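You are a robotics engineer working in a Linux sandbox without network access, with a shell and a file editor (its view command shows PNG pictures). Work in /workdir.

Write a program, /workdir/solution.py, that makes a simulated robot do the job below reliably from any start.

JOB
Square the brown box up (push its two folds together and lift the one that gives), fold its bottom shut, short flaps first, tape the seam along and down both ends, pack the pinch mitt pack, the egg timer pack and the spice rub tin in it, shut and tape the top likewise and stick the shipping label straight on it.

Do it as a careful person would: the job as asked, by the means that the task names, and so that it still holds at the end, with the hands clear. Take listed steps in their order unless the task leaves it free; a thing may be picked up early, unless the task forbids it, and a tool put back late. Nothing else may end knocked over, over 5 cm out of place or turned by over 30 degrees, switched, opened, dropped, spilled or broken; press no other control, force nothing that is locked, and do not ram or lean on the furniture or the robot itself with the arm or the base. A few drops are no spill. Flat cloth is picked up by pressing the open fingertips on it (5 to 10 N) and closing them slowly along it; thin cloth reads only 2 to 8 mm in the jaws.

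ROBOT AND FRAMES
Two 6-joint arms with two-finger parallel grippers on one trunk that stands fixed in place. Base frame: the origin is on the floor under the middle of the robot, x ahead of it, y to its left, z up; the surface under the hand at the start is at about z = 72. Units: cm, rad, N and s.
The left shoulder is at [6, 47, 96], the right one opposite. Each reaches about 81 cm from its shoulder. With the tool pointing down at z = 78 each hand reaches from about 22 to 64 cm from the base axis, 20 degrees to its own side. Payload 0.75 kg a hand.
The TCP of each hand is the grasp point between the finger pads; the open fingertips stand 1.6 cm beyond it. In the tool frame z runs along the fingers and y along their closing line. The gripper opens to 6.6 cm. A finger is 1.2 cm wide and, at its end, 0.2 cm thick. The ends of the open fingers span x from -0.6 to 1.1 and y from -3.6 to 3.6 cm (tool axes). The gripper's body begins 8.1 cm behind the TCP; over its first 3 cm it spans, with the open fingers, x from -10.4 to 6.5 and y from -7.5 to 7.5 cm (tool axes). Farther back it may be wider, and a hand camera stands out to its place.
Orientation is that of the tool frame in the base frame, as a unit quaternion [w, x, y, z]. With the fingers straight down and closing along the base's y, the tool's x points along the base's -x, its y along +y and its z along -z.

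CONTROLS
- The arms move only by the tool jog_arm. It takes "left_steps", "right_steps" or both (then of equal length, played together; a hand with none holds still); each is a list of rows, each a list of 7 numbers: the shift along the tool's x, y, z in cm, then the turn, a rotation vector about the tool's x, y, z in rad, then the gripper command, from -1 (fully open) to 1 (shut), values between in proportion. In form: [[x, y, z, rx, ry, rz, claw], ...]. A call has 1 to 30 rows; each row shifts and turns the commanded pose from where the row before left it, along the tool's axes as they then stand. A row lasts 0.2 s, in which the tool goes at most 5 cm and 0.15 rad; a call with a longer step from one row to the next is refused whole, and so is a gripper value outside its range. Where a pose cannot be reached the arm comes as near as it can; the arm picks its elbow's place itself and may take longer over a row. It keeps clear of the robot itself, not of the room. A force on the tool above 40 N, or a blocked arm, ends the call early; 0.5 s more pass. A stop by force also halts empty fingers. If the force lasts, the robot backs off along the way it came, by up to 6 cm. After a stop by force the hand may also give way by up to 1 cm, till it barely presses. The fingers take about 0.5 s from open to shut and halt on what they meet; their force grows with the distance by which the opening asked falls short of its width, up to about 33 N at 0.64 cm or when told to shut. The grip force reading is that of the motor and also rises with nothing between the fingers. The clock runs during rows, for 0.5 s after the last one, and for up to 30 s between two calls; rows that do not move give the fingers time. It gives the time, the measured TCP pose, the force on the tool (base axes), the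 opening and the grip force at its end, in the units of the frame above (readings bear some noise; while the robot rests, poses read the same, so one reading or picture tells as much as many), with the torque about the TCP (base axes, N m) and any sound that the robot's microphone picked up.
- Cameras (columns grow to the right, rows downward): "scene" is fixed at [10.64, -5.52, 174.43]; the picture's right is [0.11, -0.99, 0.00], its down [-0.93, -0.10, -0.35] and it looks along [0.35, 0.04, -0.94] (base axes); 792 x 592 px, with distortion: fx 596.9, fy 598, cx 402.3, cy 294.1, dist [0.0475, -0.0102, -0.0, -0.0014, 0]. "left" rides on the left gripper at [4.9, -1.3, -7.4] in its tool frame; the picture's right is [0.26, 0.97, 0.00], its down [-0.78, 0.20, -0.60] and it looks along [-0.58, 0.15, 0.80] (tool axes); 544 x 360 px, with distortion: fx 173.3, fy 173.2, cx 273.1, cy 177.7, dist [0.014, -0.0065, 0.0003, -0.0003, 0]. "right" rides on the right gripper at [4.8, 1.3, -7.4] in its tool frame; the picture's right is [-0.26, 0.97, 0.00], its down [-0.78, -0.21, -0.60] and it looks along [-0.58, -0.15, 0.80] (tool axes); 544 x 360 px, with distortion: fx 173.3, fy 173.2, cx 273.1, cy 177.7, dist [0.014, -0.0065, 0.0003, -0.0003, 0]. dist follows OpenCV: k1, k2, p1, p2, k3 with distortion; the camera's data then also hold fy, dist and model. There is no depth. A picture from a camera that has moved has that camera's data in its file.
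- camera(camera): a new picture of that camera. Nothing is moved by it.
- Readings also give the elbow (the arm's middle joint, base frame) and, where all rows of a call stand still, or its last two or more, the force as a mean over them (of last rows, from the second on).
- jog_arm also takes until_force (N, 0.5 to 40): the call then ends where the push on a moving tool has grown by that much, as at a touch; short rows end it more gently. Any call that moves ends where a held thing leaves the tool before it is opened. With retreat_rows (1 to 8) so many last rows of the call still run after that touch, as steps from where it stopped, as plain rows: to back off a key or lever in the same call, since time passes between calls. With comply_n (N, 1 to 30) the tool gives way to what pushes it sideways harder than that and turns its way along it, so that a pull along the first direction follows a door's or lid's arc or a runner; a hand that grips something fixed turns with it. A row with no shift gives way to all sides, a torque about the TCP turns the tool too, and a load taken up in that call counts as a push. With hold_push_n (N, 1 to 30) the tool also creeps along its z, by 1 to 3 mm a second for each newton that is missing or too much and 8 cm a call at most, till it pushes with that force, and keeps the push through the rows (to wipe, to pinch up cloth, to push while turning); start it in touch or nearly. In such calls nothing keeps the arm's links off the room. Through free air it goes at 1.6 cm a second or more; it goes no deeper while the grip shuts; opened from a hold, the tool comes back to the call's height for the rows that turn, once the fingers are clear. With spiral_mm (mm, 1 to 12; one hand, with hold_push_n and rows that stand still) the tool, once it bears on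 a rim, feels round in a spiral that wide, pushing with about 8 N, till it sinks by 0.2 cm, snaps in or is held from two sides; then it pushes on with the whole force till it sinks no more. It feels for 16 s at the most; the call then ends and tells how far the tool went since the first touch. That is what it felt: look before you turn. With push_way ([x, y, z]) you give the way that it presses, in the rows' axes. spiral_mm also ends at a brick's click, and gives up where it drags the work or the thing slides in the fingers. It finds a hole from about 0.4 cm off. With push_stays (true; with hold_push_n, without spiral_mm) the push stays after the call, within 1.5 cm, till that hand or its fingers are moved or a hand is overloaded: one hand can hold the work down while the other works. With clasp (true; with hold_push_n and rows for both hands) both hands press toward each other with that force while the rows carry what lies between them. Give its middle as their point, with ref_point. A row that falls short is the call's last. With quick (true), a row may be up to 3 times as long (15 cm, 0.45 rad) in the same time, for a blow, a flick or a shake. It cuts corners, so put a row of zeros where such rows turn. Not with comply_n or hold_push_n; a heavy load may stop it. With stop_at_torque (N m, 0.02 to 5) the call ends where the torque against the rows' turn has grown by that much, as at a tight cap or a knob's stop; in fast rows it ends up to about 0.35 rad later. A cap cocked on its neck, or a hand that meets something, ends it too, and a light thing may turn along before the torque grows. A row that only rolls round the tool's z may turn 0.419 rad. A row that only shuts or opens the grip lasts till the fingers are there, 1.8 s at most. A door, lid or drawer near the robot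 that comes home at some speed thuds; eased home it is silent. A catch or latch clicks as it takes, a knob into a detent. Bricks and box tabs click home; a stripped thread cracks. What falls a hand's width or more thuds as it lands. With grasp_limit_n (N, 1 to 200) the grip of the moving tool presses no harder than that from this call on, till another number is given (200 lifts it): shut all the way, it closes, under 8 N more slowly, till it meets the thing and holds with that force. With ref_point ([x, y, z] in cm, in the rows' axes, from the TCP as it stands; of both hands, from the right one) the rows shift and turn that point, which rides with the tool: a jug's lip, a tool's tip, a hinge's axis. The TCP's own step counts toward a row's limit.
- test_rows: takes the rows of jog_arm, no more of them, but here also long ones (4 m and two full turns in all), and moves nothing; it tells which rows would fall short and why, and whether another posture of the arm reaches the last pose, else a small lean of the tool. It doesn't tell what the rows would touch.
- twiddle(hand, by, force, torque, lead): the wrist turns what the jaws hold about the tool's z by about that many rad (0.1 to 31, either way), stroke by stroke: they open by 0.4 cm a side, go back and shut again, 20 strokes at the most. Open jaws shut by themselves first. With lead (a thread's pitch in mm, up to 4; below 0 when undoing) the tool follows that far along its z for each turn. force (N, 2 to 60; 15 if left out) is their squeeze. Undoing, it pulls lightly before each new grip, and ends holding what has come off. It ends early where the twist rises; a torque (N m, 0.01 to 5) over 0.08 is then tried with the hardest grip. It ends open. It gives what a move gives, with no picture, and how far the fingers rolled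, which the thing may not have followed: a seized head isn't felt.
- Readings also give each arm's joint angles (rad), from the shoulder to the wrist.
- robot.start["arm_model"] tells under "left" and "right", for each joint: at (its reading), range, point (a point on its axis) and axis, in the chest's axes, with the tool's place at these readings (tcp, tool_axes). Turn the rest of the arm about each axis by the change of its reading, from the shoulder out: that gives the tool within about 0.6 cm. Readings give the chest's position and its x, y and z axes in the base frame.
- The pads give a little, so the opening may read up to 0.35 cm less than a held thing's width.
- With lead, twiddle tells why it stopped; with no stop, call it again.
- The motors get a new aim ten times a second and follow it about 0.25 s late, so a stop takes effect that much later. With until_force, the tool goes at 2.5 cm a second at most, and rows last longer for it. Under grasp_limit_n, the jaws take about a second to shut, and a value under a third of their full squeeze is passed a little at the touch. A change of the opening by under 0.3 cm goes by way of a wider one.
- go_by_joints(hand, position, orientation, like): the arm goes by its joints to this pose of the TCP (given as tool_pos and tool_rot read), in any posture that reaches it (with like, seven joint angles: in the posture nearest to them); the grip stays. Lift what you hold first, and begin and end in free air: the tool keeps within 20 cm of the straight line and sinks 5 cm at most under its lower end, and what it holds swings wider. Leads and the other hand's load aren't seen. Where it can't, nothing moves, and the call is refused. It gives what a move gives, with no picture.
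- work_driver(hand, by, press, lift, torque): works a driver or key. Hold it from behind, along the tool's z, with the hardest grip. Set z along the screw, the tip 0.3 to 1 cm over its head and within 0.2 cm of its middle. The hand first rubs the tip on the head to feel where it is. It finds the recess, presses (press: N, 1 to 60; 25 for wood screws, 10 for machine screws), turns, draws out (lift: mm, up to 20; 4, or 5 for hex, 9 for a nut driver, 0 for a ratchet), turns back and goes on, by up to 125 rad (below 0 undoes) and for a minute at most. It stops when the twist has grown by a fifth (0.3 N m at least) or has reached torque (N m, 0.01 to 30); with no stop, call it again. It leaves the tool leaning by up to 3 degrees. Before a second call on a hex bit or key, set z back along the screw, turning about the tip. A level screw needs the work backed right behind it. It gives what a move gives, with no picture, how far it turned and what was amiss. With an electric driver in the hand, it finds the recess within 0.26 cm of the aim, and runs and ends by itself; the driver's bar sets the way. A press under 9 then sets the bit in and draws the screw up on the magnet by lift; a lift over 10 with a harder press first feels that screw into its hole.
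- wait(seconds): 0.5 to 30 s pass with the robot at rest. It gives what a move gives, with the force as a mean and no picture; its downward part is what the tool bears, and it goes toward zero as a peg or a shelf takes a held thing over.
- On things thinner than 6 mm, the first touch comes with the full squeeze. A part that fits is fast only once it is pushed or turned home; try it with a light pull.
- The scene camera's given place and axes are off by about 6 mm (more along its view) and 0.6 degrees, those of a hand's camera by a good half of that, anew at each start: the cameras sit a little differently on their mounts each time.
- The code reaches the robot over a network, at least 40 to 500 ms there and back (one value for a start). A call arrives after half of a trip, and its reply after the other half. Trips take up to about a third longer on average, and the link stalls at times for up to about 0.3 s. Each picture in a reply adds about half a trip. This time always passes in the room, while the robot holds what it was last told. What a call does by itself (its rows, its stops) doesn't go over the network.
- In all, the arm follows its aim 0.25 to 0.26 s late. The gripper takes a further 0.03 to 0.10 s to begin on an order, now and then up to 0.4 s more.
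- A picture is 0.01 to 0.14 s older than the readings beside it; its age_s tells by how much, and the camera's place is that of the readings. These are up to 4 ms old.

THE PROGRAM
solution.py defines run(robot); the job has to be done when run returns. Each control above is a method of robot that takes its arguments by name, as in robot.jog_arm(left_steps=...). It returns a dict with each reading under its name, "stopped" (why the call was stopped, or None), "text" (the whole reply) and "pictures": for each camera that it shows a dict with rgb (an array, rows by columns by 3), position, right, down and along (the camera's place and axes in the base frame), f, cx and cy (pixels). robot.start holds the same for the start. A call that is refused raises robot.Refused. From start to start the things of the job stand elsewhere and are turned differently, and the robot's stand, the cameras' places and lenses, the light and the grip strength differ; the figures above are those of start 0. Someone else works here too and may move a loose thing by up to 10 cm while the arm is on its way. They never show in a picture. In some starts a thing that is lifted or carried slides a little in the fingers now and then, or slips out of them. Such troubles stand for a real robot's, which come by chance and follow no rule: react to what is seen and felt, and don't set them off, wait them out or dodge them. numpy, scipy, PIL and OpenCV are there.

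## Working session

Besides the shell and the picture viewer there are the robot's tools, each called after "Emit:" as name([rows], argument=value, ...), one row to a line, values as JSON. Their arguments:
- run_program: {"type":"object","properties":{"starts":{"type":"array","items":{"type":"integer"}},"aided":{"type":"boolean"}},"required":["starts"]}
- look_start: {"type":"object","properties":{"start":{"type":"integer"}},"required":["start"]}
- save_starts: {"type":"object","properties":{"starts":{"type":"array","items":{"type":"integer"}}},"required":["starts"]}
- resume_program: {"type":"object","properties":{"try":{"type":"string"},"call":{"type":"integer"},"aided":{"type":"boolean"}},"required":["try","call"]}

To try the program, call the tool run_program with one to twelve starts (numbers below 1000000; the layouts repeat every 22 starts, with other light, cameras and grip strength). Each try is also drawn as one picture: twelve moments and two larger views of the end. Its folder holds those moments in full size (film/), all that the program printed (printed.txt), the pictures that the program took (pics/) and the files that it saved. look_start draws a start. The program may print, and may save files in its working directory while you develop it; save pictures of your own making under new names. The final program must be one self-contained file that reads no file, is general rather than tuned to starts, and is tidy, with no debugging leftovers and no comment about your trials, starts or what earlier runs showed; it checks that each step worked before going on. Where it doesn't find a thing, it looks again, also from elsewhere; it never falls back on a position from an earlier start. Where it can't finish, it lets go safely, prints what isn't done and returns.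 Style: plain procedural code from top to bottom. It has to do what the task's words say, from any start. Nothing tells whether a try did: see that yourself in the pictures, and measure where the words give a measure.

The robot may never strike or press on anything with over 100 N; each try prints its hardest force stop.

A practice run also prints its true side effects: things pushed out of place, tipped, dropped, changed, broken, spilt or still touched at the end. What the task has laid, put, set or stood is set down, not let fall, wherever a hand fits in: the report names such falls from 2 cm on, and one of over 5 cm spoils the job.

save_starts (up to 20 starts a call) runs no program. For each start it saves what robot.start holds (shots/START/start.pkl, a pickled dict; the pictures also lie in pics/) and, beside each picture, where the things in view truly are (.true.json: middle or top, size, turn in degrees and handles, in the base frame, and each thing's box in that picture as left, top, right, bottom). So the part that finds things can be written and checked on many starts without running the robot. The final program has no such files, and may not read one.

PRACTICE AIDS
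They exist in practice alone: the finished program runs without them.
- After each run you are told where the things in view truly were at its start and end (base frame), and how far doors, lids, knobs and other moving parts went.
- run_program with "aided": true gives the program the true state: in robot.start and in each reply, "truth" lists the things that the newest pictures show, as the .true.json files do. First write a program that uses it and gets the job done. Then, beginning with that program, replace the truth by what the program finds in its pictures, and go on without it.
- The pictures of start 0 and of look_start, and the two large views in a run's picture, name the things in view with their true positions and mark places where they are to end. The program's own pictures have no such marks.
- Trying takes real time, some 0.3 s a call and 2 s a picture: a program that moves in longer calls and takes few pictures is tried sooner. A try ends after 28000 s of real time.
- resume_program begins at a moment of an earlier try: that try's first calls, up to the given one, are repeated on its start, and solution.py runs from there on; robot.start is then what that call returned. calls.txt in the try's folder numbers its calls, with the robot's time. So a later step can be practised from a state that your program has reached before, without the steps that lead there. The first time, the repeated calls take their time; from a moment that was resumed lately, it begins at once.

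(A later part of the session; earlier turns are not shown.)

```bash
cd /workdir; cat > dev/L <<'E'
#!/bin/bash
# L run start from to : log lines of steps from..to
awk -v a=$3 -v b=$4 '/^=== /{s=$2} s>=a && s<=b' /workdir/runs/$1_start$2/log.txt | sed -E 's/ (bbf|btf|fbf|ftf|lbf|ltf|rbf|rtf|rw|bw):-?[0-9]+//g; s/ +/ /g; s/\[ /[/g; s/\. /  /g; s/\.\]/]/g; s/ +/ /g' | grep -v CHECKPOINT | cut -c1-${5:-200}
E
chmod +x dev/L; dev/L 082 3 6 6; echo; dev/L 082 6 6 6 | head -50
```

```text
=== 6 tape the bottom go 0 call 355 t856 cpu 34
 saw [357] gun [42.38 -48.64 -5.25] ERR [-0.02 0.46 0.75] [0.94 1 ] 
 choose right (np.float64(0.98), -12)
 saw [361] gun [42.46 -48.65 -5.2 ] ERR [0.06 0.45 0.8 ] [0.94 1 ] 
 choose right (np.float64(0.98), -12)
gun [365] r tip [37.04 -49.7 72.54] lag [0.19 -0.05 0.09] [0 -0 0] F [-7 1 5] gap 2.17
# before handover [371] t896 lw:88 | ([40.0, -22.5, 85.1], 2.0, 90)
both [373] l tip [35.06 -11.58 125.63] lag [0.34 0.02 -0.05] [0 0 1] F [-8 11 -1] gap 2.18
both [373] r tip [35.86 -7.32 118.65] lag [-0.03 0.23 -0.27] [-0 -0 -0] F [-1 -1 -1] gap 2.17
in [375] l tip [34.99 -11.86 125.02] lag [0.28 -0.26 -0.64] [1 1 0] F [-4 5 0] gap 2.18
in [375] r tip [35.84 -4.41 119.18] lag [0.04 0.09 -0.3 ] [0 0 -0] F [-2 -3 1] gap 3.56
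deep [378] l tip [34.63 0.35 125.68] lag [-0.06 -0.05 0.01] [0 -0 -0] F [11 -9 4] gap 5.0
deep [378] r tip [35.8 -4.27 118.7 ] lag [0 0.23 -0.77] [-0 1 0] F [-1 -1 0] gap 1.39
 gun slip [0.18 0.21 0.22] [1.08 0.83 0.52] 0.66 ERR [0.14 0.17 -0.38]
[-16 0 5] [387] roller a -16.02 z 0.24 y 0.36 F [1 1 1] T 0.07 1.39 [0 0]
 choose left (np.float64(0.99), (25, 90, 30))
 unmoved 0.82 0.79 [0 0 -0.1]
 press left 0.17 [-1 2 20]
[-16 -4.8 5 ] [396] roller a -16.14 z -4.58 y 0.31 F [3 0 1] T 0.09 1.39 [0 0]
 call 399 ['heard: rip']
[-13.6 -4.8 5 6.2] [399] roller a -12.97 z -4.57 y -0.15 F [29 7 -7] T -1.06 1.51 [0 0]
 missing -0.0
 call 400 ['heard: rip']
[-13.6 -0.8 5 6.2 2 ] [400] roller a -12.90 z -0.27 y 0.14 F [19 4 -8] T -0.88 1.51 [0 0]
 call 401 ['heard: rip']
[-11.5 1.07 15 0.5 ] [401] roller a -11.38 z 1.13 y -0.12 F [21 7 -4] T 0.11 1.36 [0 0]
 stretch far end 3
[-11.5 1.2 15 0.5 -10 ] [402] roller a -11.33 z 1.11 y -0.15 F [7 2 9] T -0.36 1.37 [0 0]
 call 403 ['heard: rip, rip, rip']
[-2 1.2 15 0.5 -10 ] [403] roller a -1.54 z 1.10 y -0.50 F [13 4 3] T -0.14 1.37 [0 -0.09]
 press left 0.16 [-4 4 21]
 call 406 ['heard: rip, rip, rip']
[7 1.2 23 0.5 -10 ] [406] roller a 7.69 z 1.19 y -0.19 F [10 6 3] T -0.17 1.37 [0 -0.09]
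 call 407 ['heard: rip, rip']
[11.3 1.2 30 0.5 -7 ] [407] roller a 12.85 z 0.67 y -0.27 F [4 3 -2] T 0.28 1.37 [0 -0.01]
 stretch seam 8
[14.4 -0.8 50 ] [408] roller a 14.36 z -0.59 y -0.13 F [1 1 2] T 0.33 1.37 [0 -0.01]
 call 409 ['heard: rip']
[13.6 -0.8 50 -6.2] [409] roller a 12.77 z -0.05 y -0.09 F [-13 -8 -2] T 1.09 1.46 [0 -0.01]
 missing -1.2
[13.6 -0.8 50 -6.2] [410] roller a 12.43 z -0.12 y -0.16 F [-13 -7 -2] T 1.13 1.51 [-0.47 -0.01]
 missing -1.0
[13.6 -0.8 50 -6.2] [411] roller a 12.13 z -0.19 y -0.12 F [-13 -8 -2] T 1.18 1.61 [-0.87 -0.01]
 missing -0.6
 call 412 ['heard: rip']
[13.6 -5.5 50 -6.2 -1 ] [412] roller a 12.11 z -4.94 y -0.18 F [-4 2 5] T 1.00 1.62 [-0.87 -0.01]
 stretch near end 2
 call 413 ['heard: snap']
[13.6 -5.5 34 -3 ] [413] roller a 12.65 z -4.88 y 0.20 F [-7 -0 -12] T 0.82 1.62 [-0.87 -0.01]
[18 5 20] [414] roller a 16.99 z 4.92 y -0.20 F [1 2 -12] T 0.31 1.38 [-0.87 -0.01]
# taped [416] t1011 lw:88 | ([40.0, -23.0, 85.1], 2.0, 90)
taped [416] l tip [39.14 0.56 96.6 ] lag [-0.13 -0.06 -0.09] [0 -0 0] F [12 -11 -2] gap 2.98
taped [416] r tip [19.04 -9.12 115.56] lag [0.12 -0.13 -0.04] [-0 -0 -1] F [-0 2 -11] gap 1.38
 choose right (np.float64(0.98), -12)
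laid [419] r tip [36.19 -50.13 72.58] lag [-0.08 -0.24 0.11] [0 -0 -1] F [2 -1 0] gap 1.33
 saw [424] gun [42.44 -48.73 -7.92] ERR [-0.06 0.37 1.08] [0.96 1 ] 
 saw [429] box [40.44 -14.58 1.63] [2 90 84 88 88] ERR [0.34 0.27 -0.01] [0.73 0.58] lw:88

=== 6 tape the bottom go 0 call 186 t486 cpu 18
 saw [188] gun [43.86 -44.7 -0.02] ERR [0.56 0.3 -0.02] [0.96 1 ] 
 choose right (np.float64(0.98), -12)
 saw [191] gun [44 -44.68 0.17] ERR [0.7 0.32 0.17] [0.73 0.9 ] 
 choose right (np.float64(0.98), -12)
gun [194] r tip [38.57 -46.17 72.52] lag [0.07 0.03 0.07] [-0 0 -0] F [-3 0 5] gap 2.16
# before handover [199] t524 lw:88 | ([39.7, -22.9, 85.1], 3.0, 90)
both [201] l tip [35.11 -11.52 125.55] lag [0.39 0.08 -0.13] [0 0 1] F [-7 10 -1] gap 2.14
both [201] r tip [35.76 -7.25 118.7 ] lag [-0.12 0.3 -0.23] [-0 -1 0] F [-2 0 -1] gap 2.16
in [203] l tip [35.05 -11.82 124.91] lag [0.34 -0.22 -0.75] [1 1 0] F [-5 6 -0] gap 2.14
in [203] r tip [36.17 -4.51 119.46] lag [0.37 -0.01 -0.02] [-0 -0 -0] F [1 1 5] gap 3.66
deep [206] l tip [34.97 0.31 125.56] lag [0.27 -0.09 -0.11] [0 0 0] F [11 -10 4] gap 4.96
deep [206] r tip [36.02 -4.3 118.85] lag [0.22 0.2 -0.62] [-0 1 0] F [-0 -1 -0] gap 1.39
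 gun slip [0 0.25 0.61] [0.88 4.82 -0.21] 0.65 ERR [0.03 0.51 -0.2 ]
[-16 0 5] [216] roller a -15.97 z 0.51 y -0.16 F [2 0 2] T 0.14 1.39 [0 0]
 choose left (np.float64(0.99), (25, 90, 30))
 unmoved 0.76 0.76 [0 0 0]
 press left 0.42 [0 -5 22]
 press left 0.09 [-2 9 8]
[-16 -4.8 5 ] [226] roller a -16.04 z -4.23 y -0.11 F [2 1 1] T 0.09 1.39 [0 0]
[-13.6 -4.8 5 6.2] [228] roller a -11.57 z -5.08 y 0.77 F [26 8 -8] T -0.61 1.39 [0 0]
 missing 2.8
[-13.6 -4.8 5 6.2] [229] roller a -10.21 z -5.09 y 0.71 F [24 7 -8] T -0.51 1.39 [1.09 0 ]
 missing 3.3
[-13.6 -4.8 5 6.2] [230] roller a -9.12 z -5.04 y 0.70 F [24 7 -8] T -0.58 1.39 [2.37 0 ]
 missing 3.0
[-13.6 -4.8 5 6.2] [231] roller a -9.12 z -5.03 y 0.67 F [24 6 -8] T -0.57 1.39 [2.5 0 ]
 missing 3.0
[-13.6 -0.8 5 6.2 2 ] [232] roller a -9.11 z -0.93 y 0.75 F [6 1 -12] T -0.65 1.39 [2.5 0 ]
[-11.5 1.73 15 0.5 ] [233] roller a -8.75 z 1.30 y 0.18 F [16 5 -6] T 0.24 1.39 [2.5 0 ]
 stretch far end 0
[-11.5 1.2 15 0.5 -10 ] [234] roller a -10.32 z -0.67 y -0.16 F [-15 -5 -5] T 0.15 1.39 [0 0]
[-2 1.2 15 0.5 -10 ] [235] roller a -3.58 z -1.32 y -1.36 F [20 5 -7] T -0.83 1.4 [0 -1.2]
 press left 0.33 [-3 3 23]
 press left 0.05 [-3 2 10]
[7 1.2 23 0.5 -10 ] [239] roller a 4.93 z 0.36 y -0.76 F [12 2 4] T -1.21 1.59 [0 -1.2]
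[11.3 1.2 30 0.5 -7 ] [240] roller a 10.05 z 0.53 y -0.47 F [10 6 3] T -0.82 1.45 [0 -0.84]
 stretch seam 0
[14.4 -0.8 50 ] [241] roller a 12.13 z 1.34 y 0.55 F [3 3 11] T -1.03 1.4 [0 -0.84]
[13.6 -0.8 50 -6.2] [242] roller a 10.85 z 1.42 y 0.32 F [-7 -3 1] T -0.04 1.39 [0 -0.84]
 missing 1.4
[13.6 -0.8 50 -6.2] [243] roller a 10.80 z 1.55 y -0.09 F [7 10 -4] T -0.30 1.38 [0.55 -0.84]
 missing -0.6
[13.6 -5.5 50 -6.2 -1 ] [244] roller a 9.90 z -0.89 y 0.73 F [-2 3 13] T -1.51 1.83 [0.55 -0.84]
 stretch near end 0
[13.6 -5.5 34 -3 ] [245] roller a 8.76 z -1.07 y 1.10 F [-6 -1 4] T -1.71 1.94 [0.55 -0.84]
 call 246 ['stopped in row 4 (right hand): the arm was blocked; the commanded pose is now the measured one']
TROUBLE 246 a move was stopped: stopped in row 4 (right hand): the arm was blocked; the commanded pose is now the measured one [('tape_seam', 2022), ('draw_tape', 2007), ('draw', 1958), ('move', 326)]
 choose right (np.float64(0.81), 0)
 call 253 ['stopped in row 17 (right hand): the force on the tool passed its limit at 47 N (the readings are from after the stop); the commanded pose is now the measured one']
```

View /workdir/runs/082_start3/film.png

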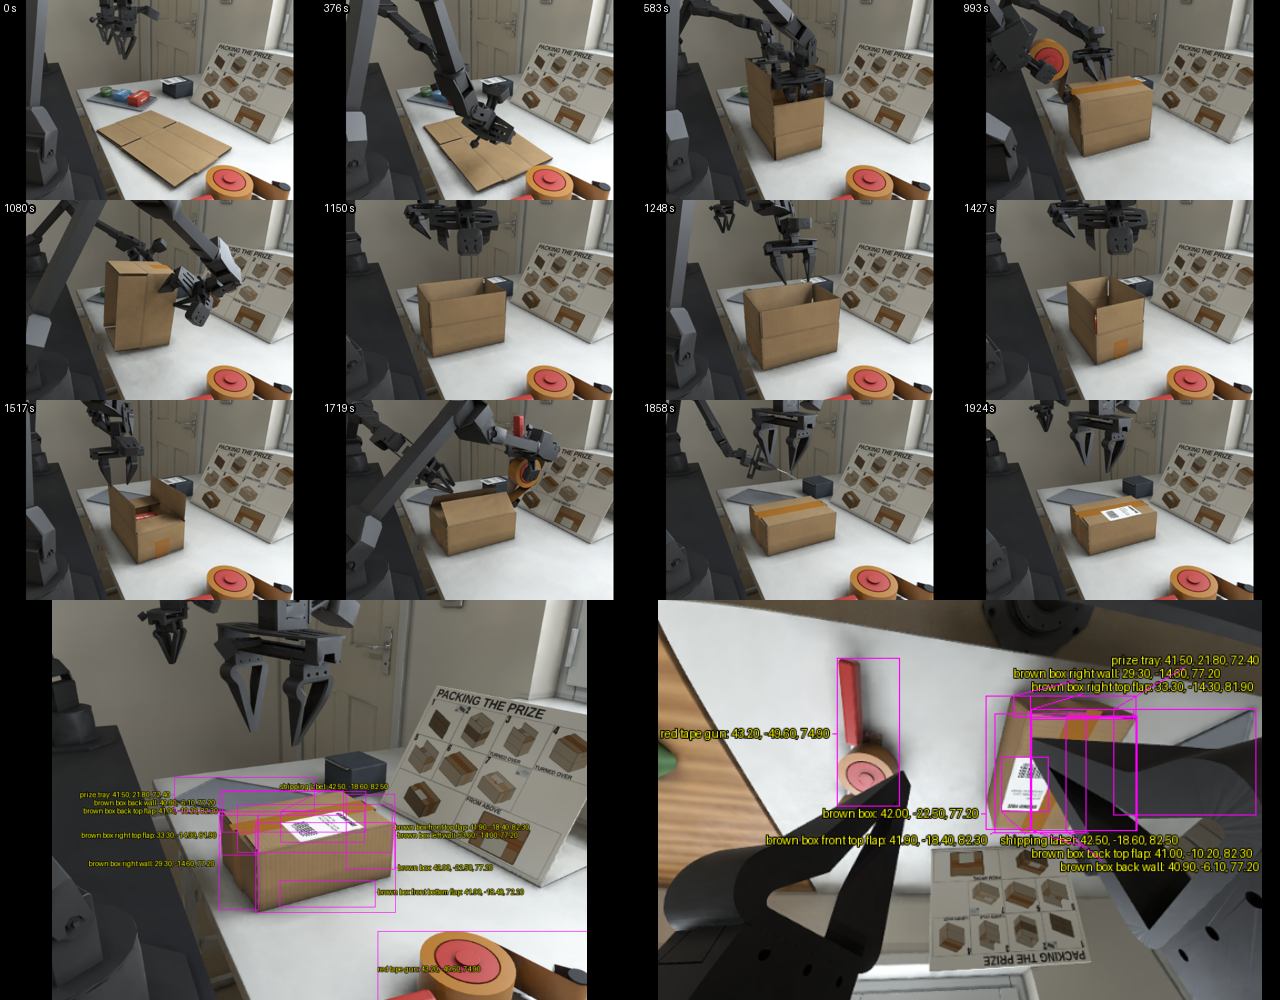

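```bash
cd /workdir && for s in 9 10 13 20; do echo "---- $s"; dev/L 082 $s 6 6 170 | awk '/TROUBLE/{print; exit} {print}' | grep -vE "choose|^both|^in |^gun |saw .* gun|before hand|^deep.* l tip" | head -26; done
```

```text
---- 9
=== 6 tape the bottom go 0 call 199 t430 cpu 19
deep [223] r tip [36.09 -4.58 118.62] lag [0.29 -0.09 -0.84] [-1 1 0] F [-1 -1 0] gap 1.51
 gun slip [0.32 0.4 -0.13] [-1.11 5.04 -1.71] 0.59 ERR [0.19 -0.79 0.52]
[-16 0 5] [233] roller a -16.03 z 0.06 y 0.14 F [0 -0 -0] T 0.12 1.51 [0 0]
 unmoved 0.69 0.69 [0 0 0]
 press left -0.02 [-0 -0 19]
[-16 -4.8 5 ] [242] roller a -16.09 z -4.75 y 0.16 F [-0 0 0] T 0.10 1.51 [0 0]
 call 243 ['stopped in row 4 (right hand): the force on the tool passed its limit at 40 N (the readings are from after the stop); the commanded pose is now the measured o
TROUBLE 243 a move was stopped: stopped in row 4 (right hand): the force on the tool passed its limit at 40 N (the readings are from after the stop); the commanded pose i
---- 10
=== 6 tape the bottom go 0 call 199 t468 cpu 20
deep [224] r tip [35.84 -4.32 119.04] lag [0.04 0.17 -0.43] [-0 1 0] F [0 0 -1] gap 1.4
 gun slip [0.37 -0.15 0.13] [-0.34 1.47 -0.1 ] 0.59 ERR [0.36 0.4 -0.14]
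[-16 0 5] [232] roller a -16.10 z 0.24 y 0.19 F [5 0 1] T 0.09 1.4 [0 0]
 unmoved 0.67 0.63 [-1.2 0 0 ]
 press left 0.41 [-2 7 20]
 press left 0.06 [-2 10 8]
[-16 -4.8 5 ] [242] roller a -16.26 z -4.39 y 0.19 F [2 2 1] T 0.12 1.39 [0 0]
 call 245 ['heard: rip']
[-13.6 -4.8 5 6.2] [245] roller a -11.95 z -4.79 y 0.53 F [27 7 -8] T -0.76 1.39 [0 0]
 missing 1.8
[-13.6 -4.8 5 6.2] [246] roller a -11.10 z -4.81 y 0.53 F [27 7 -8] T -0.70 1.39 [0.68 0 ]
 missing 2.1
[-13.6 -4.8 5 6.2] [247] roller a -10.24 z -4.81 y 0.49 F [25 7 -8] T -0.66 1.4 [1.47 0 ]
 missing 2.3
[-13.6 -4.8 5 6.2] [248] roller a -9.48 z -4.79 y 0.51 F [25 7 -8] T -0.66 1.4 [2.34 0 ]
 missing 2.3
[-13.6 -0.8 5 6.2 2 ] [249] roller a -9.44 z -0.40 y 0.52 F [8 1 -10] T -0.73 1.39 [2.5 0 ]
[-11.5 1.2 15 0.5] [250] roller a -8.78 z 1.07 y -0.01 F [18 6 -5] T 0.19 1.39 [2.5 0 ]
 stretch far end 1
[-11.5 1.2 15 0.5 -10 ] [251] roller a -10.41 z -0.30 y -0.37 F [-16 -5 -5] T 0.20 1.39 [0 0]
[-2 1.2 15 0.5 -10 ] [252] roller a -3.52 z -1.14 y -1.27 F [20 6 -8] T -0.67 1.39 [0 -1.2]
 call 254 ['stopped in row 3 (left hand): the arm was blocked (hand on something outside); the commanded pose is now the measured one']
TROUBLE 254 a move was stopped: stopped in row 3 (left hand): the arm was blocked (hand on something outside); the commanded pose is now the measured one [('tape_seam', 2
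---- 13
=== 6 tape the bottom go 0 call 210 t462 cpu 22
deep [232] r tip [35.74 -4.2 118.81] lag [-0.06 0.29 -0.65] [-1 1 0] F [-2 -2 0] gap 1.4
 gun slip [0.32 0.23 0.42] [0.72 -0.01 0.19] 0.6 ERR [0.23 -0.18 -0.48]
[-16 0 5] [242] roller a -15.85 z 0.55 y 0.12 F [1 0 1] T 0.08 1.4 [0 0]
 unmoved 0.43 0.56 [1.2 -1.2 0 ]
 press left 0.44 [1 -6 22]
 press left 0.04 [-0 4 8]
[-16 -4.8 5 ] [252] roller a -15.83 z -4.24 y 0.09 F [3 -1 1] T 0.05 1.4 [0 0]
 call 255 ['heard: rip']
[-13.6 -4.8 5 6.2] [255] roller a -11.69 z -4.78 y 0.72 F [25 7 -8] T -0.62 1.4 [0 0]
 missing 2.6
[-13.6 -4.8 5 6.2] [256] roller a -10.69 z -4.75 y 0.62 F [25 6 -8] T -0.63 1.4 [0.98 0 ]
 missing 2.5
[-13.6 -4.8 5 6.2] [257] roller a -9.73 z -4.78 y 0.65 F [24 6 -8] T -0.63 1.4 [1.94 0 ]
 missing 2.5
[-13.6 -4.8 5 6.2] [258] roller a -9.27 z -4.79 y 0.56 F [23 6 -9] T -0.66 1.4 [2.5 0 ]
 missing 2.4
[-13.6 -0.8 5 6.2 2 ] [259] roller a -9.19 z -0.43 y 0.66 F [7 0 -11] T -0.56 1.4 [2.5 0 ]
[-11.5 1.23 15 0.5 ] [260] roller a -9.03 z 1.22 y -0.07 F [15 5 -6] T 0.18 1.4 [2.5 0 ]
 stretch far end 1
[-11.5 1.2 15 0.5 -10 ] [261] roller a -10.82 z -0.24 y -0.38 F [-15 -4 -5] T 0.17 1.4 [0 0]
[-2 1.2 15 0.5 -10 ] [262] roller a -3.68 z -1.10 y -1.27 F [19 4 -8] T -0.81 1.4 [0 -1.2]
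 call 263 ['heard: rip']
 press left 1.24 [-3 1 27]
 press left 0.28 [-3 0 10]
[7 1.2 23 0.5 -10 ] [266] roller a 1.79 z 1.19 y -2.25 F [20 -1 3] T -2.02 2.29 [0 -1.2]
---- 20
=== 6 tape the bottom go 0 call 280 t587 cpu 26
deep [303] r tip [35.71 -4.57 119.01] lag [-0.08 -0.06 -0.47] [0 1 0] F [-1 -1 0] gap 1.89
 gun slip [-0.98 -0.66 0.36] [0.24 1.12 -0.07] 0.64 ERR [0.03 0.58 -0.46]
[-16 0 5] [313] roller a -16.50 z 0.33 y -0.12 F [2 1 0] T 0.08 1.46 [0 0]
 unmoved 0.55 0.52 [0 0 0.1]
 press left 0.46 [0 -6 21]
 press left 0.08 [0 1 8]
[-16 -4.8 5 ] [325] roller a -16.50 z -4.41 y 0.03 F [2 1 1] T 0.07 1.45 [0 0]
[-13.6 -4.8 5 6.2] [327] roller a -11.89 z -5.06 y 0.61 F [28 8 -9] T -0.66 1.46 [0 0]
 missing 1.9
[-13.6 -4.8 5 6.2] [328] roller a -11.13 z -5.05 y 0.60 F [27 7 -8] T -0.67 1.46 [0.74 0 ]
 missing 1.8
[-13.6 -4.8 5 6.2] [329] roller a -10.22 z -5.13 y 0.72 F [26 7 -9] T -0.58 1.46 [1.44 0 ]
 missing 2.3
[-13.6 -4.8 5 6.2] [330] roller a -9.46 z -5.12 y 0.68 F [25 6 -9] T -0.58 1.46 [2.33 0 ]
 missing 2.3
[-13.6 -0.8 5 6.2 2 ] [331] roller a -9.43 z -0.96 y 0.80 F [6 1 -13] T -0.65 1.46 [2.5 0 ]
[-11.5 1.76 15 0.5 ] [332] roller a -8.51 z 1.33 y 0.28 F [19 6 -6] T 0.17 1.45 [2.5 0 ]
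 stretch far end 0
[-11.5 1.2 15 0.5 -10 ] [333] roller a -10.00 z -0.77 y -0.27 F [-16 -5 -4] T 0.17 1.45 [0 0]
[-2 1.2 15 0.5 -10 ] [334] roller a -3.30 z -1.53 y -1.13 F [21 6 -9] T -0.79 1.47 [0 -1.2]
 call 335 ['heard: rip']
 press left 1.32 [-6 9 31]
 press left 0.35 [-6 6 12]
[7 1.2 23 0.5 -10 ] [340] roller a 2.88 z 0.50 y -1.92 F [24 3 -0] T -1.86 2.89 [0 -1.2]
 call 341 ['heard: snap']
```

```bash
cd /workdir && dev/L 082 9 6 6 260 | grep -vE "choose" | sed -n 1,40p; ls runs/082_start9 runs/082_start9/film; grep -n "" runs/082_start9/calls.txt | sed -n 238,252p | cut -c1-200
```

```text
=== 6 tape the bottom go 0 call 199 t430 cpu 19
 saw [201] gun [42.73 -52.69 0.56] ERR [-1.17 0.31 0.56] [0.83 0.99] 
 saw [204] gun [43.49 -52.63 0.41] ERR [-0.41 0.37 0.41] [0.91 0.97] 
gun [210] r tip [37.91 -54.17 72.46] lag [-0.09 -0.01 0 ] [0 0 0] F [-3 1 5] gap 2.21
# before handover [216] t468 lw:88 | ([40.7, -22.0, 85.1], 3.0, 90)
both [218] l tip [34.72 -11.78 125.77] lag [0.01 -0.18 0.1 ] [0 -0 0] F [-7 8 -1] gap 2.16
both [218] r tip [36.11 -7.68 118.71] lag [0.22 -0.13 -0.22] [-0 1 -0] F [-1 -1 -2] gap 2.19
in [220] l tip [34.87 -11.95 125.23] lag [0.16 -0.35 -0.43] [1 1 0] F [-4 4 0] gap 2.16
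in [220] r tip [36.02 -4.7 119.45] lag [0.23 -0.2 -0.03] [0 0 -0] F [-0 -0 4] gap 3.57
deep [223] l tip [34.57 0.35 125.71] lag [-0.14 -0.05 0.04] [0 -0 0] F [12 -10 5] gap 4.98
deep [223] r tip [36.09 -4.58 118.62] lag [0.29 -0.09 -0.84] [-1 1 0] F [-1 -1 0] gap 1.51
 gun slip [0.32 0.4 -0.13] [-1.11 5.04 -1.71] 0.59 ERR [0.19 -0.79 0.52]
[-16 0 5] [233] roller a -16.03 z 0.06 y 0.14 F [0 -0 -0] T 0.12 1.51 [0 0]
 unmoved 0.69 0.69 [0 0 0]
 press left -0.02 [-0 -0 19]
[-16 -4.8 5 ] [242] roller a -16.09 z -4.75 y 0.16 F [-0 0 0] T 0.10 1.51 [0 0]
 call 243 ['stopped in row 4 (right hand): the force on the tool passed its limit at 40 N (the readings are from after the stop); the commanded pose is now the measured one']
TROUBLE 243 a move was stopped: stopped in row 4 (right hand): the force on the tool passed its limit at 40 N (the readings are from after the stop); the commanded pose is now the measured one [('tape_seam', 2022), ('draw_tape', 1989), ('press_on_wall', 1966),
 call 248 ['stopped in row 3 (right hand): the force on the tool passed its limit at 40 N (the readings are from after the stop); the commanded pose is now the measured one']
 call 249 ['stopped in row 3 (right hand): the force on the tool passed its limit at 40 N (the readings are from after the stop); the commanded pose is now the measured one']
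TROUBLE 249 the right hand was stopped on its way [('travel', 555)]
 call 250 ['stopped in row 3 (right hand): the force on the tool passed its limit at 40 N (the readings are from after the stop); the commanded pose is now the measured one']
 call 251 ['stopped in row 4 (right hand): the force on the tool passed its limit at 40 N (the readings are from after the stop); the commanded pose is now the measured one']
TROUBLE 251 the right hand was stopped on its way [('park', 560), ('travel', 555)]
=== 6 tape the bottom go 1 call 251 t531 cpu 21
 call 254 ['heard: thud']
 saw [256] box [39.35 -13.79 1.3 ] [1 81 80 50 52] ERR [-0.65 -0.29 -0.58] [0.8 0.67] lw:89
 saw [258] gun [42.73 -52.69 -59.44] ERR [-20.17 -44.79 -42.44] [0 0] 
 saw [259] gun [67.67 -25.56 -57.77] ERR [4.77 -17.66 -40.77] [0.23 0.01] 
 saw [261] gun [42.73 -52.69 -59.44] ERR [-20.17 -44.79 -42.44] [0 0] 
 saw [262] gun [67.66 -25.61 -58.23] ERR [4.76 -17.71 -41.23] [0.3 0.01] 
 saw [264] gun [42.46 -52.48 -59.73] ERR [-20.44 -44.58 -42.73] [0 0] 
 saw [265] gun [67.73 -25.69 -58.19] ERR [4.83 -17.79 -41.19] [0.25 0.01] 
 saw [267] gun [42.73 -52.69 -59.44] ERR [-20.17 -44.79 -42.44] [0 0] 
 saw [268] gun [67.8 -25.62 -57.27] ERR [4.9 -17.72 -40.27] [0.23 0.01] 
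TROUBLE 268 the tape gun is not to be seen [('tape_seam', 2019), ('take_gun', 1795), ('look_for', 992)]
laid [275] r tip [36.13 -53.9 72.51] lag [-0.51 0.25 -0 ] [0 0 0] F [8 -3 -9] gap 6.59
 saw [280] gun [42.86 -52.74 -59.41] ERR False [0 0] 
 saw [281] gun [67.07 -25.8 -57.54] ERR False [0.21 0.02] 
 saw [283] gun [42.86 -52.74 -59.41] ERR False [0 0] 
runs/082_start9:
0003_scene.pkl
0003_scene.png
0005_left.pkl
0005_left.png
0007_left.pkl
0007_left.png
0009_left.pkl
0009_left.png
0012_left.pkl
0012_left.png
0016_left.pkl
0016_left.png
0018_left.pkl
0018_left.png
0021_right.pkl
0021_right.png
0023_right.pkl
0023_right.png
0025_right.pkl
0025_right.png
0027_right.pkl
0027_right.png
0029_right.pkl
0029_right.png
0031_right.pkl
0031_right.png
0034_right.pkl
0034_right.png
0035_scene.pkl
0035_scene.png
0037_right.pkl
0037_right.png
0040_left.pkl
0040_left.png
0042_left.pkl
0042_left.png
0043_scene.pkl
0043_scene.png
0045_left.pkl
0045_left.png
0048_left.pkl
0048_left.png
0050_right.pkl
0050_right.png
0051_scene.pkl
0051_scene.png
0056_left.pkl
0056_left.png
0057_right.pkl
0057_right.png
0058_scene.pkl
0058_scene.png
0064_left.pkl
0064_left.png
0068_right.pkl
0068_right.png
0069_scene.pkl
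0069_scene.png
0072_left.pkl
0072_left.png
0073_right.pkl
0073_right.png
0074_scene.pkl
0074_scene.png
0086_scene.pkl
0086_scene.png
0093_scene.pkl
0093_scene.png
0103_scene.pkl
0103_scene.png
0107_left.pkl
0107_left.png
0109_right.pkl
0109_right.png
0110_scene.pkl
0110_scene.png
0114_left.pkl
0114_left.png
0115_right.pkl
0115_right.png
0116_scene.pkl
0116_scene.png
0121_scene.pkl
0121_scene.png
0123_scene.pkl
0123_scene.png
0125_scene.pkl
0125_scene.png
0129_left.pkl
0129_left.png
0131_right.pkl
0131_right.png
0132_scene.pkl
0132_scene.png
0137_left.pkl
0137_left.png
0138_right.pkl
0138_right.png
0139_scene.pkl
0139_scene.png
0149_scene.pkl
0149_scene.png
0153_left.pkl
0153_left.png
0155_right.pkl
0155_right.png
0156_scene.pkl
0156_scene.png
0158_left.pkl
0158_left.png
0159_right.pkl
0159_right.png
0160_scene.pkl
0160_scene.png
0169_left.pkl
0169_left.png
0171_right.pkl
0171_right.png
0172_scene.pkl
0172_scene.png
0175_left.pkl
0175_left.png
0176_right.pkl
0176_right.png
0177_scene.pkl
0177_scene.png
0192_scene.pkl
0192_scene.png
0196_left.pkl
0196_left.png
0198_right.pkl
0198_right.png
0199_scene.pkl
0199_scene.png
0201_right.pkl
0201_right.png
0204_right.pkl
0204_right.png
0216_left.pkl
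0216_left.png
0230_left.pkl
0230_left.png
0232_left.pkl
0232_left.png
0237_left.pkl
0237_left.png
0238_right.pkl
0238_right.png
0239_scene.pkl
0239_scene.png
0253_left.pkl
0253_left.png
0255_right.pkl
0255_right.png
0256_scene.pkl
0256_scene.png
0258_right.pkl
0258_right.png
0259_scene.pkl
0259_scene.png
0261_right.pkl
0261_right.png
0262_scene.pkl
0262_scene.png
0264_right.pkl
0264_right.png
0265_scene.pkl
0265_scene.png
0267_right.pkl
0267_right.png
0268_scene.pkl
0268_scene.png
0280_right.pkl
0280_right.png
0281_scene.pkl
0281_scene.png
0283_right.pkl
0283_right.png
0284_scene.pkl
0284_scene.png
0286_right.pkl
0286_right.png
0287_scene.pkl
0287_scene.png
0289_right.pkl
0289_right.png
0290_scene.pkl
0290_scene.png
0293_left.pkl
0293_left.png
0295_right.pkl
0295_right.png
0296_scene.pkl
0296_scene.png
0298_right.pkl
0298_right.png
0299_scene.pkl
0299_scene.png
0301_right.pkl
0301_right.png
0302_scene.pkl
0302_scene.png
0304_right.pkl
0304_right.png
0305_scene.pkl
0305_scene.png
0307_right.pkl
0307_right.png
0308_scene.pkl
0308_scene.png
calls.txt
cp_0.pkl
cp_1.pkl
cp_18.pkl
cp_2.pkl
cp_3.pkl
cp_4.pkl
cp_5.pkl
cp_6.pkl
film
film.png
log.txt
pics
printed.txt
solution.py

runs/082_start9/film:
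00_0s.png
01_56s.png
02_110s.png
03_157s.png
04_243s.png
05_344s.png
06_430s.png
07_505s.png
08_551s.png
09_590s.png
10_615s.png
11_634s.png
238:238 504.7 s camera
239:239 505.0 s camera
240:240 507.7 s jog_arm
241:241 511.4 s jog_arm
242:242 513.2 s jog_arm
243:243 514.6 s jog_arm
244:244 516.0 s jog_arm
245:245 519.1 s jog_arm
246:246 521.7 s jog_arm
247:247 525.4 s jog_arm
248:248 526.7 s jog_arm
249:249 527.9 s jog_arm
250:250 529.2 s jog_arm
251:251 530.6 s jog_arm
252:252 535.4 s jog_arm
```

View /workdir/runs/082_start9/film.png

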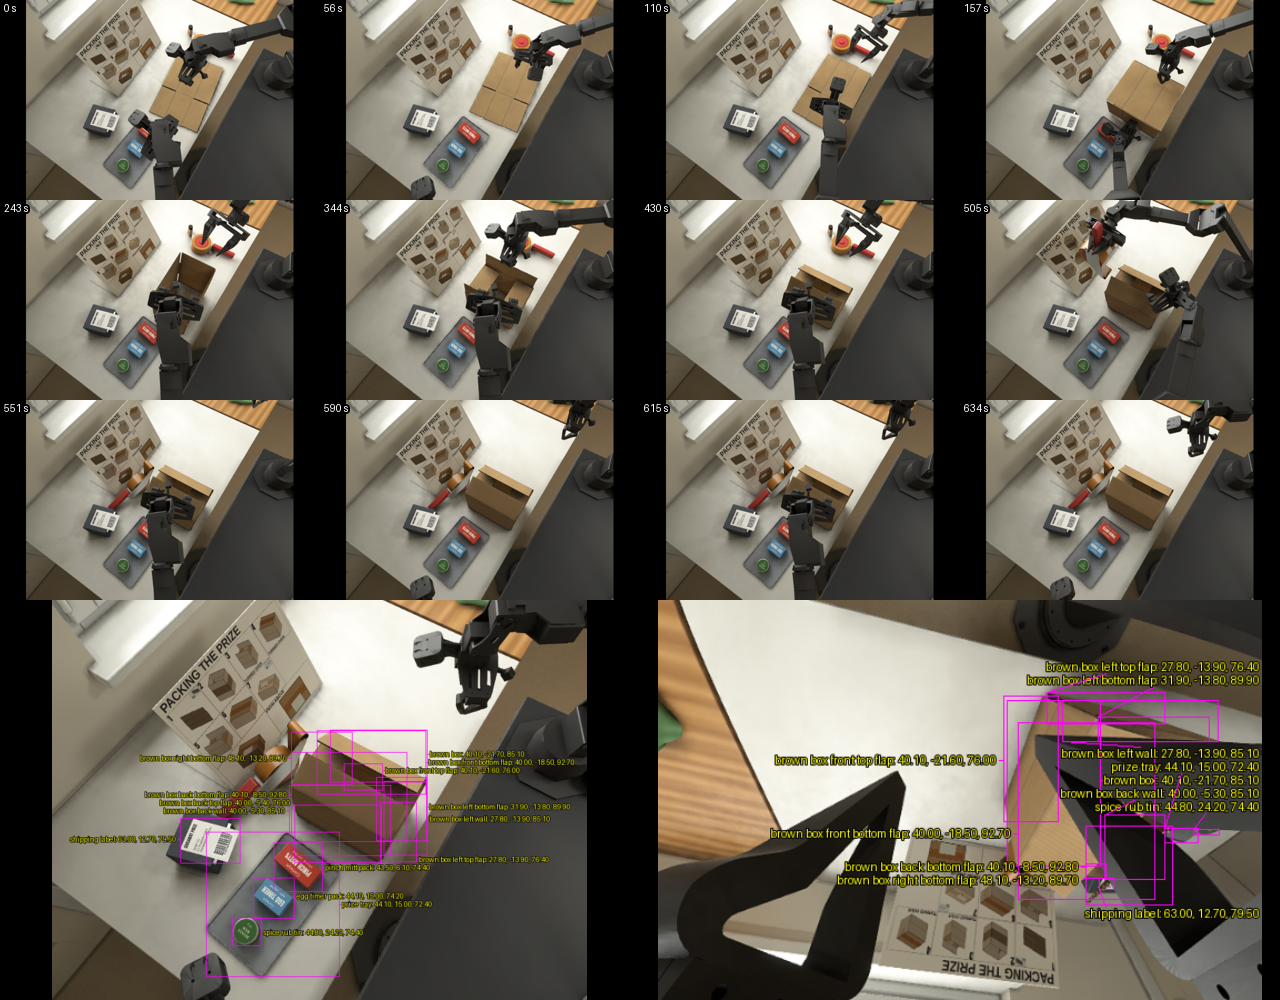

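```bash
cd /workdir && cat src/25_plan.py src/10_geo.py | grep -v '^$'
```

```text
# ---------------------------------------------------------------- keeping clear of things
def hand_points(hand, opening):
    """Points on the outside of the gripper, in tool axes."""
    half = opening / 2
    one_side = [(x + (x_base - x) * t, half + thick * t, 1.6 - 7.1 * t) for t in (0, 0.25, 0.5, 0.75, 1)
                for x, x_base in ((-0.35, -2.3), (0.85, 3.3)) for thick in (0, 2.2)]
    one_side += [(-2, 7.5, -8.1), (2, 7.5, -8.1), (-2, 7.5, -11), (2, 7.5, -11), (-2, 3.7, -8.1), (2, 3.7, -8.1),
                (4.5, 3, -10.5), (-10.4, 2.2, -11.8), (-8.5, 2.2, -10), (-6, 2.2, -12), (-7.5, 2.2, -15.5),
                (3, 3, -15), (-3, 3, -15), (3, 3.5, -21), (-3, 3.5, -21)]
    lens = [(x, SIDE[hand] * y, z) for x, y, z in ((6.5, 1.3, -8), (5, 1.3, -6.9), (5.5, 2.6, -8), (5.5, 0, -8))]
    return np.vstack([one_side, V(*one_side) * V(1, -1, 1), lens])
def arm_cloud(hand, q, opening=None):
    """Points on the gripper, on what it holds and under the forearm."""
    elbow, wrist = arm_points(hand, q)[:2]
    p, R = true_pose(hand, q)
    points = hand_points(hand, S['grip'][hand] if opening is None else opening)
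    points = np.vstack([points, S['held'].get(hand, np.zeros((0, 3)))])
    return np.vstack([points @ R.T + p, [elbow + (wrist - elbow) * t - 3.5 * UP for t in (0.3, 0.55, 0.8)]])
def block(middle, size, R=np.eye(3)):
    return V(*middle), R, V(*size) / 2
def clearance(points, blocks):
    """The least distance of any point from any block; below zero where one is inside."""
    least = np.inf
    for middle, R, half in blocks:
        d = np.abs((points - middle) @ R) - half
        least = min(least, (np.linalg.norm(np.maximum(d, 0), axis=1) + np.minimum(d.max(1), 0)).min())
    return least
def room(without=()):
    return [one for name, blocks in S['room'].items() if name not in without for one in blocks]
def other_arm(hand):
    """Blocks around the other hand and its forearm."""
    other = HANDS[hand == 'left']
    elbow, wrist, p, R = arm_points(other, S['aim'][other])
    blocks = [block(p + R @ V(0.3, 0, -3), (5, S['grip'][other] + 4, 9), R), block(p + R @ V(1.5, 0, -9.5), (9, 15, 4), R),
              block(p + R @ V(-3.5, 0, -13), (14, 6, 6), R), block(p + R @ V(0, 0, -19), (7, 7, 8), R),
              block((elbow + wrist) / 2, (7, 7, 30), frame(wrist - elbow, np.cross(UP, wrist - elbow)))]
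    if other in S['held']:
        low, high = S['held'][other].min(0), S['held'][other].max(0)
        blocks.append(block(p + R @ (low + high) / 2, high - low, R))
    return blocks
def path_clearance(hand, path, blocks):
    return clearance(np.vstack([arm_cloud(hand, q) for q in path]), blocks)
def pointing(hand, p, target, roll=0.0):
    """Joint angles that put the tool at p, pointing at a target, with this angle of the last joint."""
    z = unit(target - p)
    for q in sorted(postures(hand, p, frame(z, V(0.3, 1, 0.1))), key=lambda q: abs(q[3])):
        q[5] = roll
        if allowed(q, 0.1):
            return q
    return None
def raised(hand, q, by):
    p, R = true_pose(hand, q)
    back = unit((shoulder(hand) - p) * V(1, 1, 0))
    for draw in (0, 0.5, 1):
        up = joints_for(hand, (p + (UP + draw * back) * by, R), q)
        if allowed(up):
            return up
    return q
def ease(hand, way, blocks=(), opening=None):
    """How easily an arm follows a list of tool poses (below 0: not at all), and from which joint angles."""
    rows = [way[0]] + straight({hand: way[0]}, {hand: way}, 3.0, 0.12)[hand]
    best = (-np.inf, None)
    for q in joints_for(hand, way[0]):
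        path = follow(hand, rows, q)
        if path is not None:
            path = np.array(path)
            spare = np.minimum(path - Q_LOW, Q_HIGH - path).min(0)
            score = min(1, np.abs(path[:, 4]).min() / 0.45, spare.min() / 0.2, (path[:, 2].min() - CRANK) / 0.4)
            if blocks:
                score = min(score, clearance(np.vstack([arm_cloud(hand, q, opening) for q in path]), blocks) / 2)
            best = max(best, (score - 0.02 * np.abs(path[:, 3]).mean(), q), key=lambda entry: entry[0])
    return best
def best_option(hand, way_for, options, without=(), opening=None):
    """The ease of the option whose way the arm follows best, that option, and the joint angles to begin from."""
    best, blocks = (0, None, None), room(without)
    for option in options:
        score, q = ease(hand, way_for(option), blocks, opening)
        if score > best[0] + (0.05 if best[2] is not None else 0):
            best = score, option, q
        if score > 0.9:
            break
    return best
def choose(hand, *plan):
    score, option, q = best_option(hand, *plan)
    note('   choose', hand, (round(score, 2), option))
    if q is None:
        raise Trouble('the %s hand has no way to do the next step' % hand)
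    return option, q
def both(way):
    """The arguments of move for a function that gives each hand's way."""
    return {hand: way(hand) for hand in HANDS}
def from_above(tool, height=9):
    return [shifted(tool, UP * height), tool]
def travel(hand, goal, opening=None, without=(), margin=2.5):
    """Takes a hand through free air to a tool pose or to joint angles, by the joints and clear of things."""
    if opening is not None:
        S['grip'][hand] = opening
    start, blocks = S['aim'][hand], room(without) + other_arm(hand)
    goals = joints_for(hand, goal) if isinstance(goal, tuple) else [goal] * (goal is not None)
    if not goals:
        raise Trouble('a place is out of the %s hand\'s reach' % hand)
    end = min(goals, key=lambda q: np.abs(q - start).sum() + abs(q[3]))
    need = min(margin, path_clearance(hand, [start], blocks) - 0.3, path_clearance(hand, [end], blocks) - 0.3)
    routes = [[]] + [[raised(hand, start, by), raised(hand, end, by)] for by in (5, 10, 18)]
    for x, y, z in ((32, 22, 106), (30, 36, 108)):
        p = V(x, -y * SIDE[hand], z)
        via = pointing(hand, p, p - UP, (start[5] + end[5]) / 2)
        routes += [[via], [raised(hand, start, 10), via, raised(hand, end, 10)]]
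    best = (-np.inf, None)
    for route in routes:
        stops = [start] + route + [end]
        path = [q for a, b in zip(stops, stops[1:]) for q in joint_line(hand, a, b)]
        best = max(best, (path_clearance(hand, path, blocks), path), key=lambda entry: entry[0])
        if best[0] >= need:
            break
    if best[0] < min(need, 0.5) - 0.7:
        raise Trouble('the %s hand finds no free way' % hand)
    if run_joints(hand, best[1]) and run_joints(hand, joint_line(hand, S['aim'][hand], end)):
        raise Trouble('the %s hand was stopped on its way' % hand)
def park(hand):
    p = V(30, -34 * SIDE[hand], 104)
    travel(hand, pointing(hand, p, p - UP))
import itertools
import cv2
import numpy as np
from scipy.optimize import least_squares
from scipy.spatial.transform import Rotation
HANDS = ('left', 'right')
TABLE = 72.0
UP = np.array([0.0, 0.0, 1.0])
S = {}  # the robot, its last readings, where each hand is aimed, and what has been measured
class Trouble(Exception):
    """A step that could not be done."""
# ---------------------------------------------------------------- geometry
def V(*values):
    return np.array(values, float)
def unit(v):
    v = np.asarray(v, float)
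    return v / np.linalg.norm(v)
def cosd(degrees):
    return np.cos(np.radians(degrees))
def sind(degrees):
    return np.sin(np.radians(degrees))
def wrap(angle):
    return (angle + np.pi) % (2 * np.pi) - np.pi
def rot(vector):
    return cv2.Rodrigues(np.asarray(vector, float))[0]
def rotvec(R):
    return Rotation.from_matrix(R).as_rotvec()
def turn(axis, degrees):
    return rot(unit(axis) * np.radians(degrees))
def rz(a):
    c, s = np.cos(a), np.sin(a)
    return np.array([[c, -s, 0], [s, c, 0], [0, 0, 1]])
def ry(a):
    c, s = np.cos(a), np.sin(a)
    return np.array([[c, 0, s], [0, 1, 0], [-s, 0, c]])
def frame(z, y):
    """Tool axes with the fingers along z, closing as nearly as can be along y."""
    z = unit(z)
    y = unit(y - z * np.dot(y, z))
    return np.column_stack([np.cross(y, z), y, z])
def leaning(toward, degrees):
    """The direction straight down, tilted toward a level direction."""
    return -UP * cosd(degrees) + unit(toward) * sind(degrees)
def at_tip(point, R, y=0.0):
    """The tool pose that puts the fingertips (or the one at this tool y) at a point."""
    return point - R @ V(0.25, y, 1.6), R
def shifted(tool, by):
    return tool[0] + by, tool[1]
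# ---------------------------------------------------------------- arm kinematics
SIDE = {'left': -1.0, 'right': 1.0}
UPPER, FORE, HAND, CRANK = 30.59, 30.0, 19.97, 0.1974
Q_LOW = V(-3.0, -1.75, 0.15, -3.0, -1.78, -3.0)
Q_HIGH = V(3.0, 1.18, 3.0, 3.0, 2.14, 3.0)
STIFFNESS = V(60, 280, 320, 80, 300, 9)  # N m per rad
def shoulder(hand):
    return V(6, -47 * SIDE[hand], 96)
def arm_points(hand, q):
    """Elbow, wrist, TCP and tool axes at these joint angles."""
    s = SIDE[hand]
    waist = rz(s * q[0])
    elbow = shoulder(hand) + waist @ ry(q[1] + CRANK)[:, 2] * UPPER
    forearm = waist @ ry(q[1] + q[2])
    wrist = elbow + forearm[:, 2] * FORE
    R = forearm @ rz(s * q[3]) @ ry(q[4]) @ rz(s * q[5])
    return elbow, wrist, wrist + R[:, 2] * HAND, R
def forward(hand, q):
    return arm_points(hand, q)[2:]
def postures(hand, p, R):
    """Both elbow-up sets of joint angles for a tool pose; none if it is out of reach."""
    s = SIDE[hand]
    w = p - R[:, 2] * HAND - shoulder(hand)
    d = np.linalg.norm(w)
    if not 5 < d < UPPER + FORE - 0.02:
        return []
    heading, lean = np.arctan2(w[1], w[0]), np.arctan2(np.hypot(w[0], w[1]), w[2])
    a = np.arccos((UPPER ** 2 + d * d - FORE ** 2) / (2 * UPPER * d))
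    b = np.arccos((FORE ** 2 + d * d - UPPER ** 2) / (2 * FORE * d))
    M = (rz(heading) @ ry(lean + b)).T @ R
    bend = np.arccos(np.clip(M[2, 2], -1, 1))
    u, v = np.arctan2(M[1, 2], M[0, 2]), np.arctan2(M[2, 1], -M[2, 0])
    return [V(s * heading, lean - a - CRANK, a + b + CRANK, s * wrap(u + flip), sign * bend, s * wrap(v + flip))
            for flip, sign in ((0, 1), (np.pi, -1))]
def nearest_posture(hand, p, R, near):
    found = [near + wrap(q - near) for q in postures(hand, p, R)]
    return min(found, key=lambda q: np.abs(q - near).sum()) if found else None
def allowed(q, margin=0.0):
    return q is not None and bool((q > Q_LOW + margin).all() and (q < Q_HIGH - margin).all())
def true_pose(hand, q, error=None):
    """Where the tool really is at these joint readings. The error: joint offsets, shift, turn, camera mount."""
    error = S['error'][hand] if error is None else error
    p, R = forward(hand, q + error[:6])
    return p + error[6:9], rot(error[9:12]) @ R
def joints_for(hand, tool, near=None):
    """The joint readings that really put the tool at a pose: those next to near, or else all allowed ones."""
    error = S['error'][hand]
    p, R = tool[0] - error[6:9], rot(-error[9:12]) @ tool[1]
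    if near is None:
        return [q - error[:6] for q in postures(hand, p, R) if allowed(q - error[:6])]
    q = nearest_posture(hand, p, R, near + error[:6])
    return None if q is None else q - error[:6]
```

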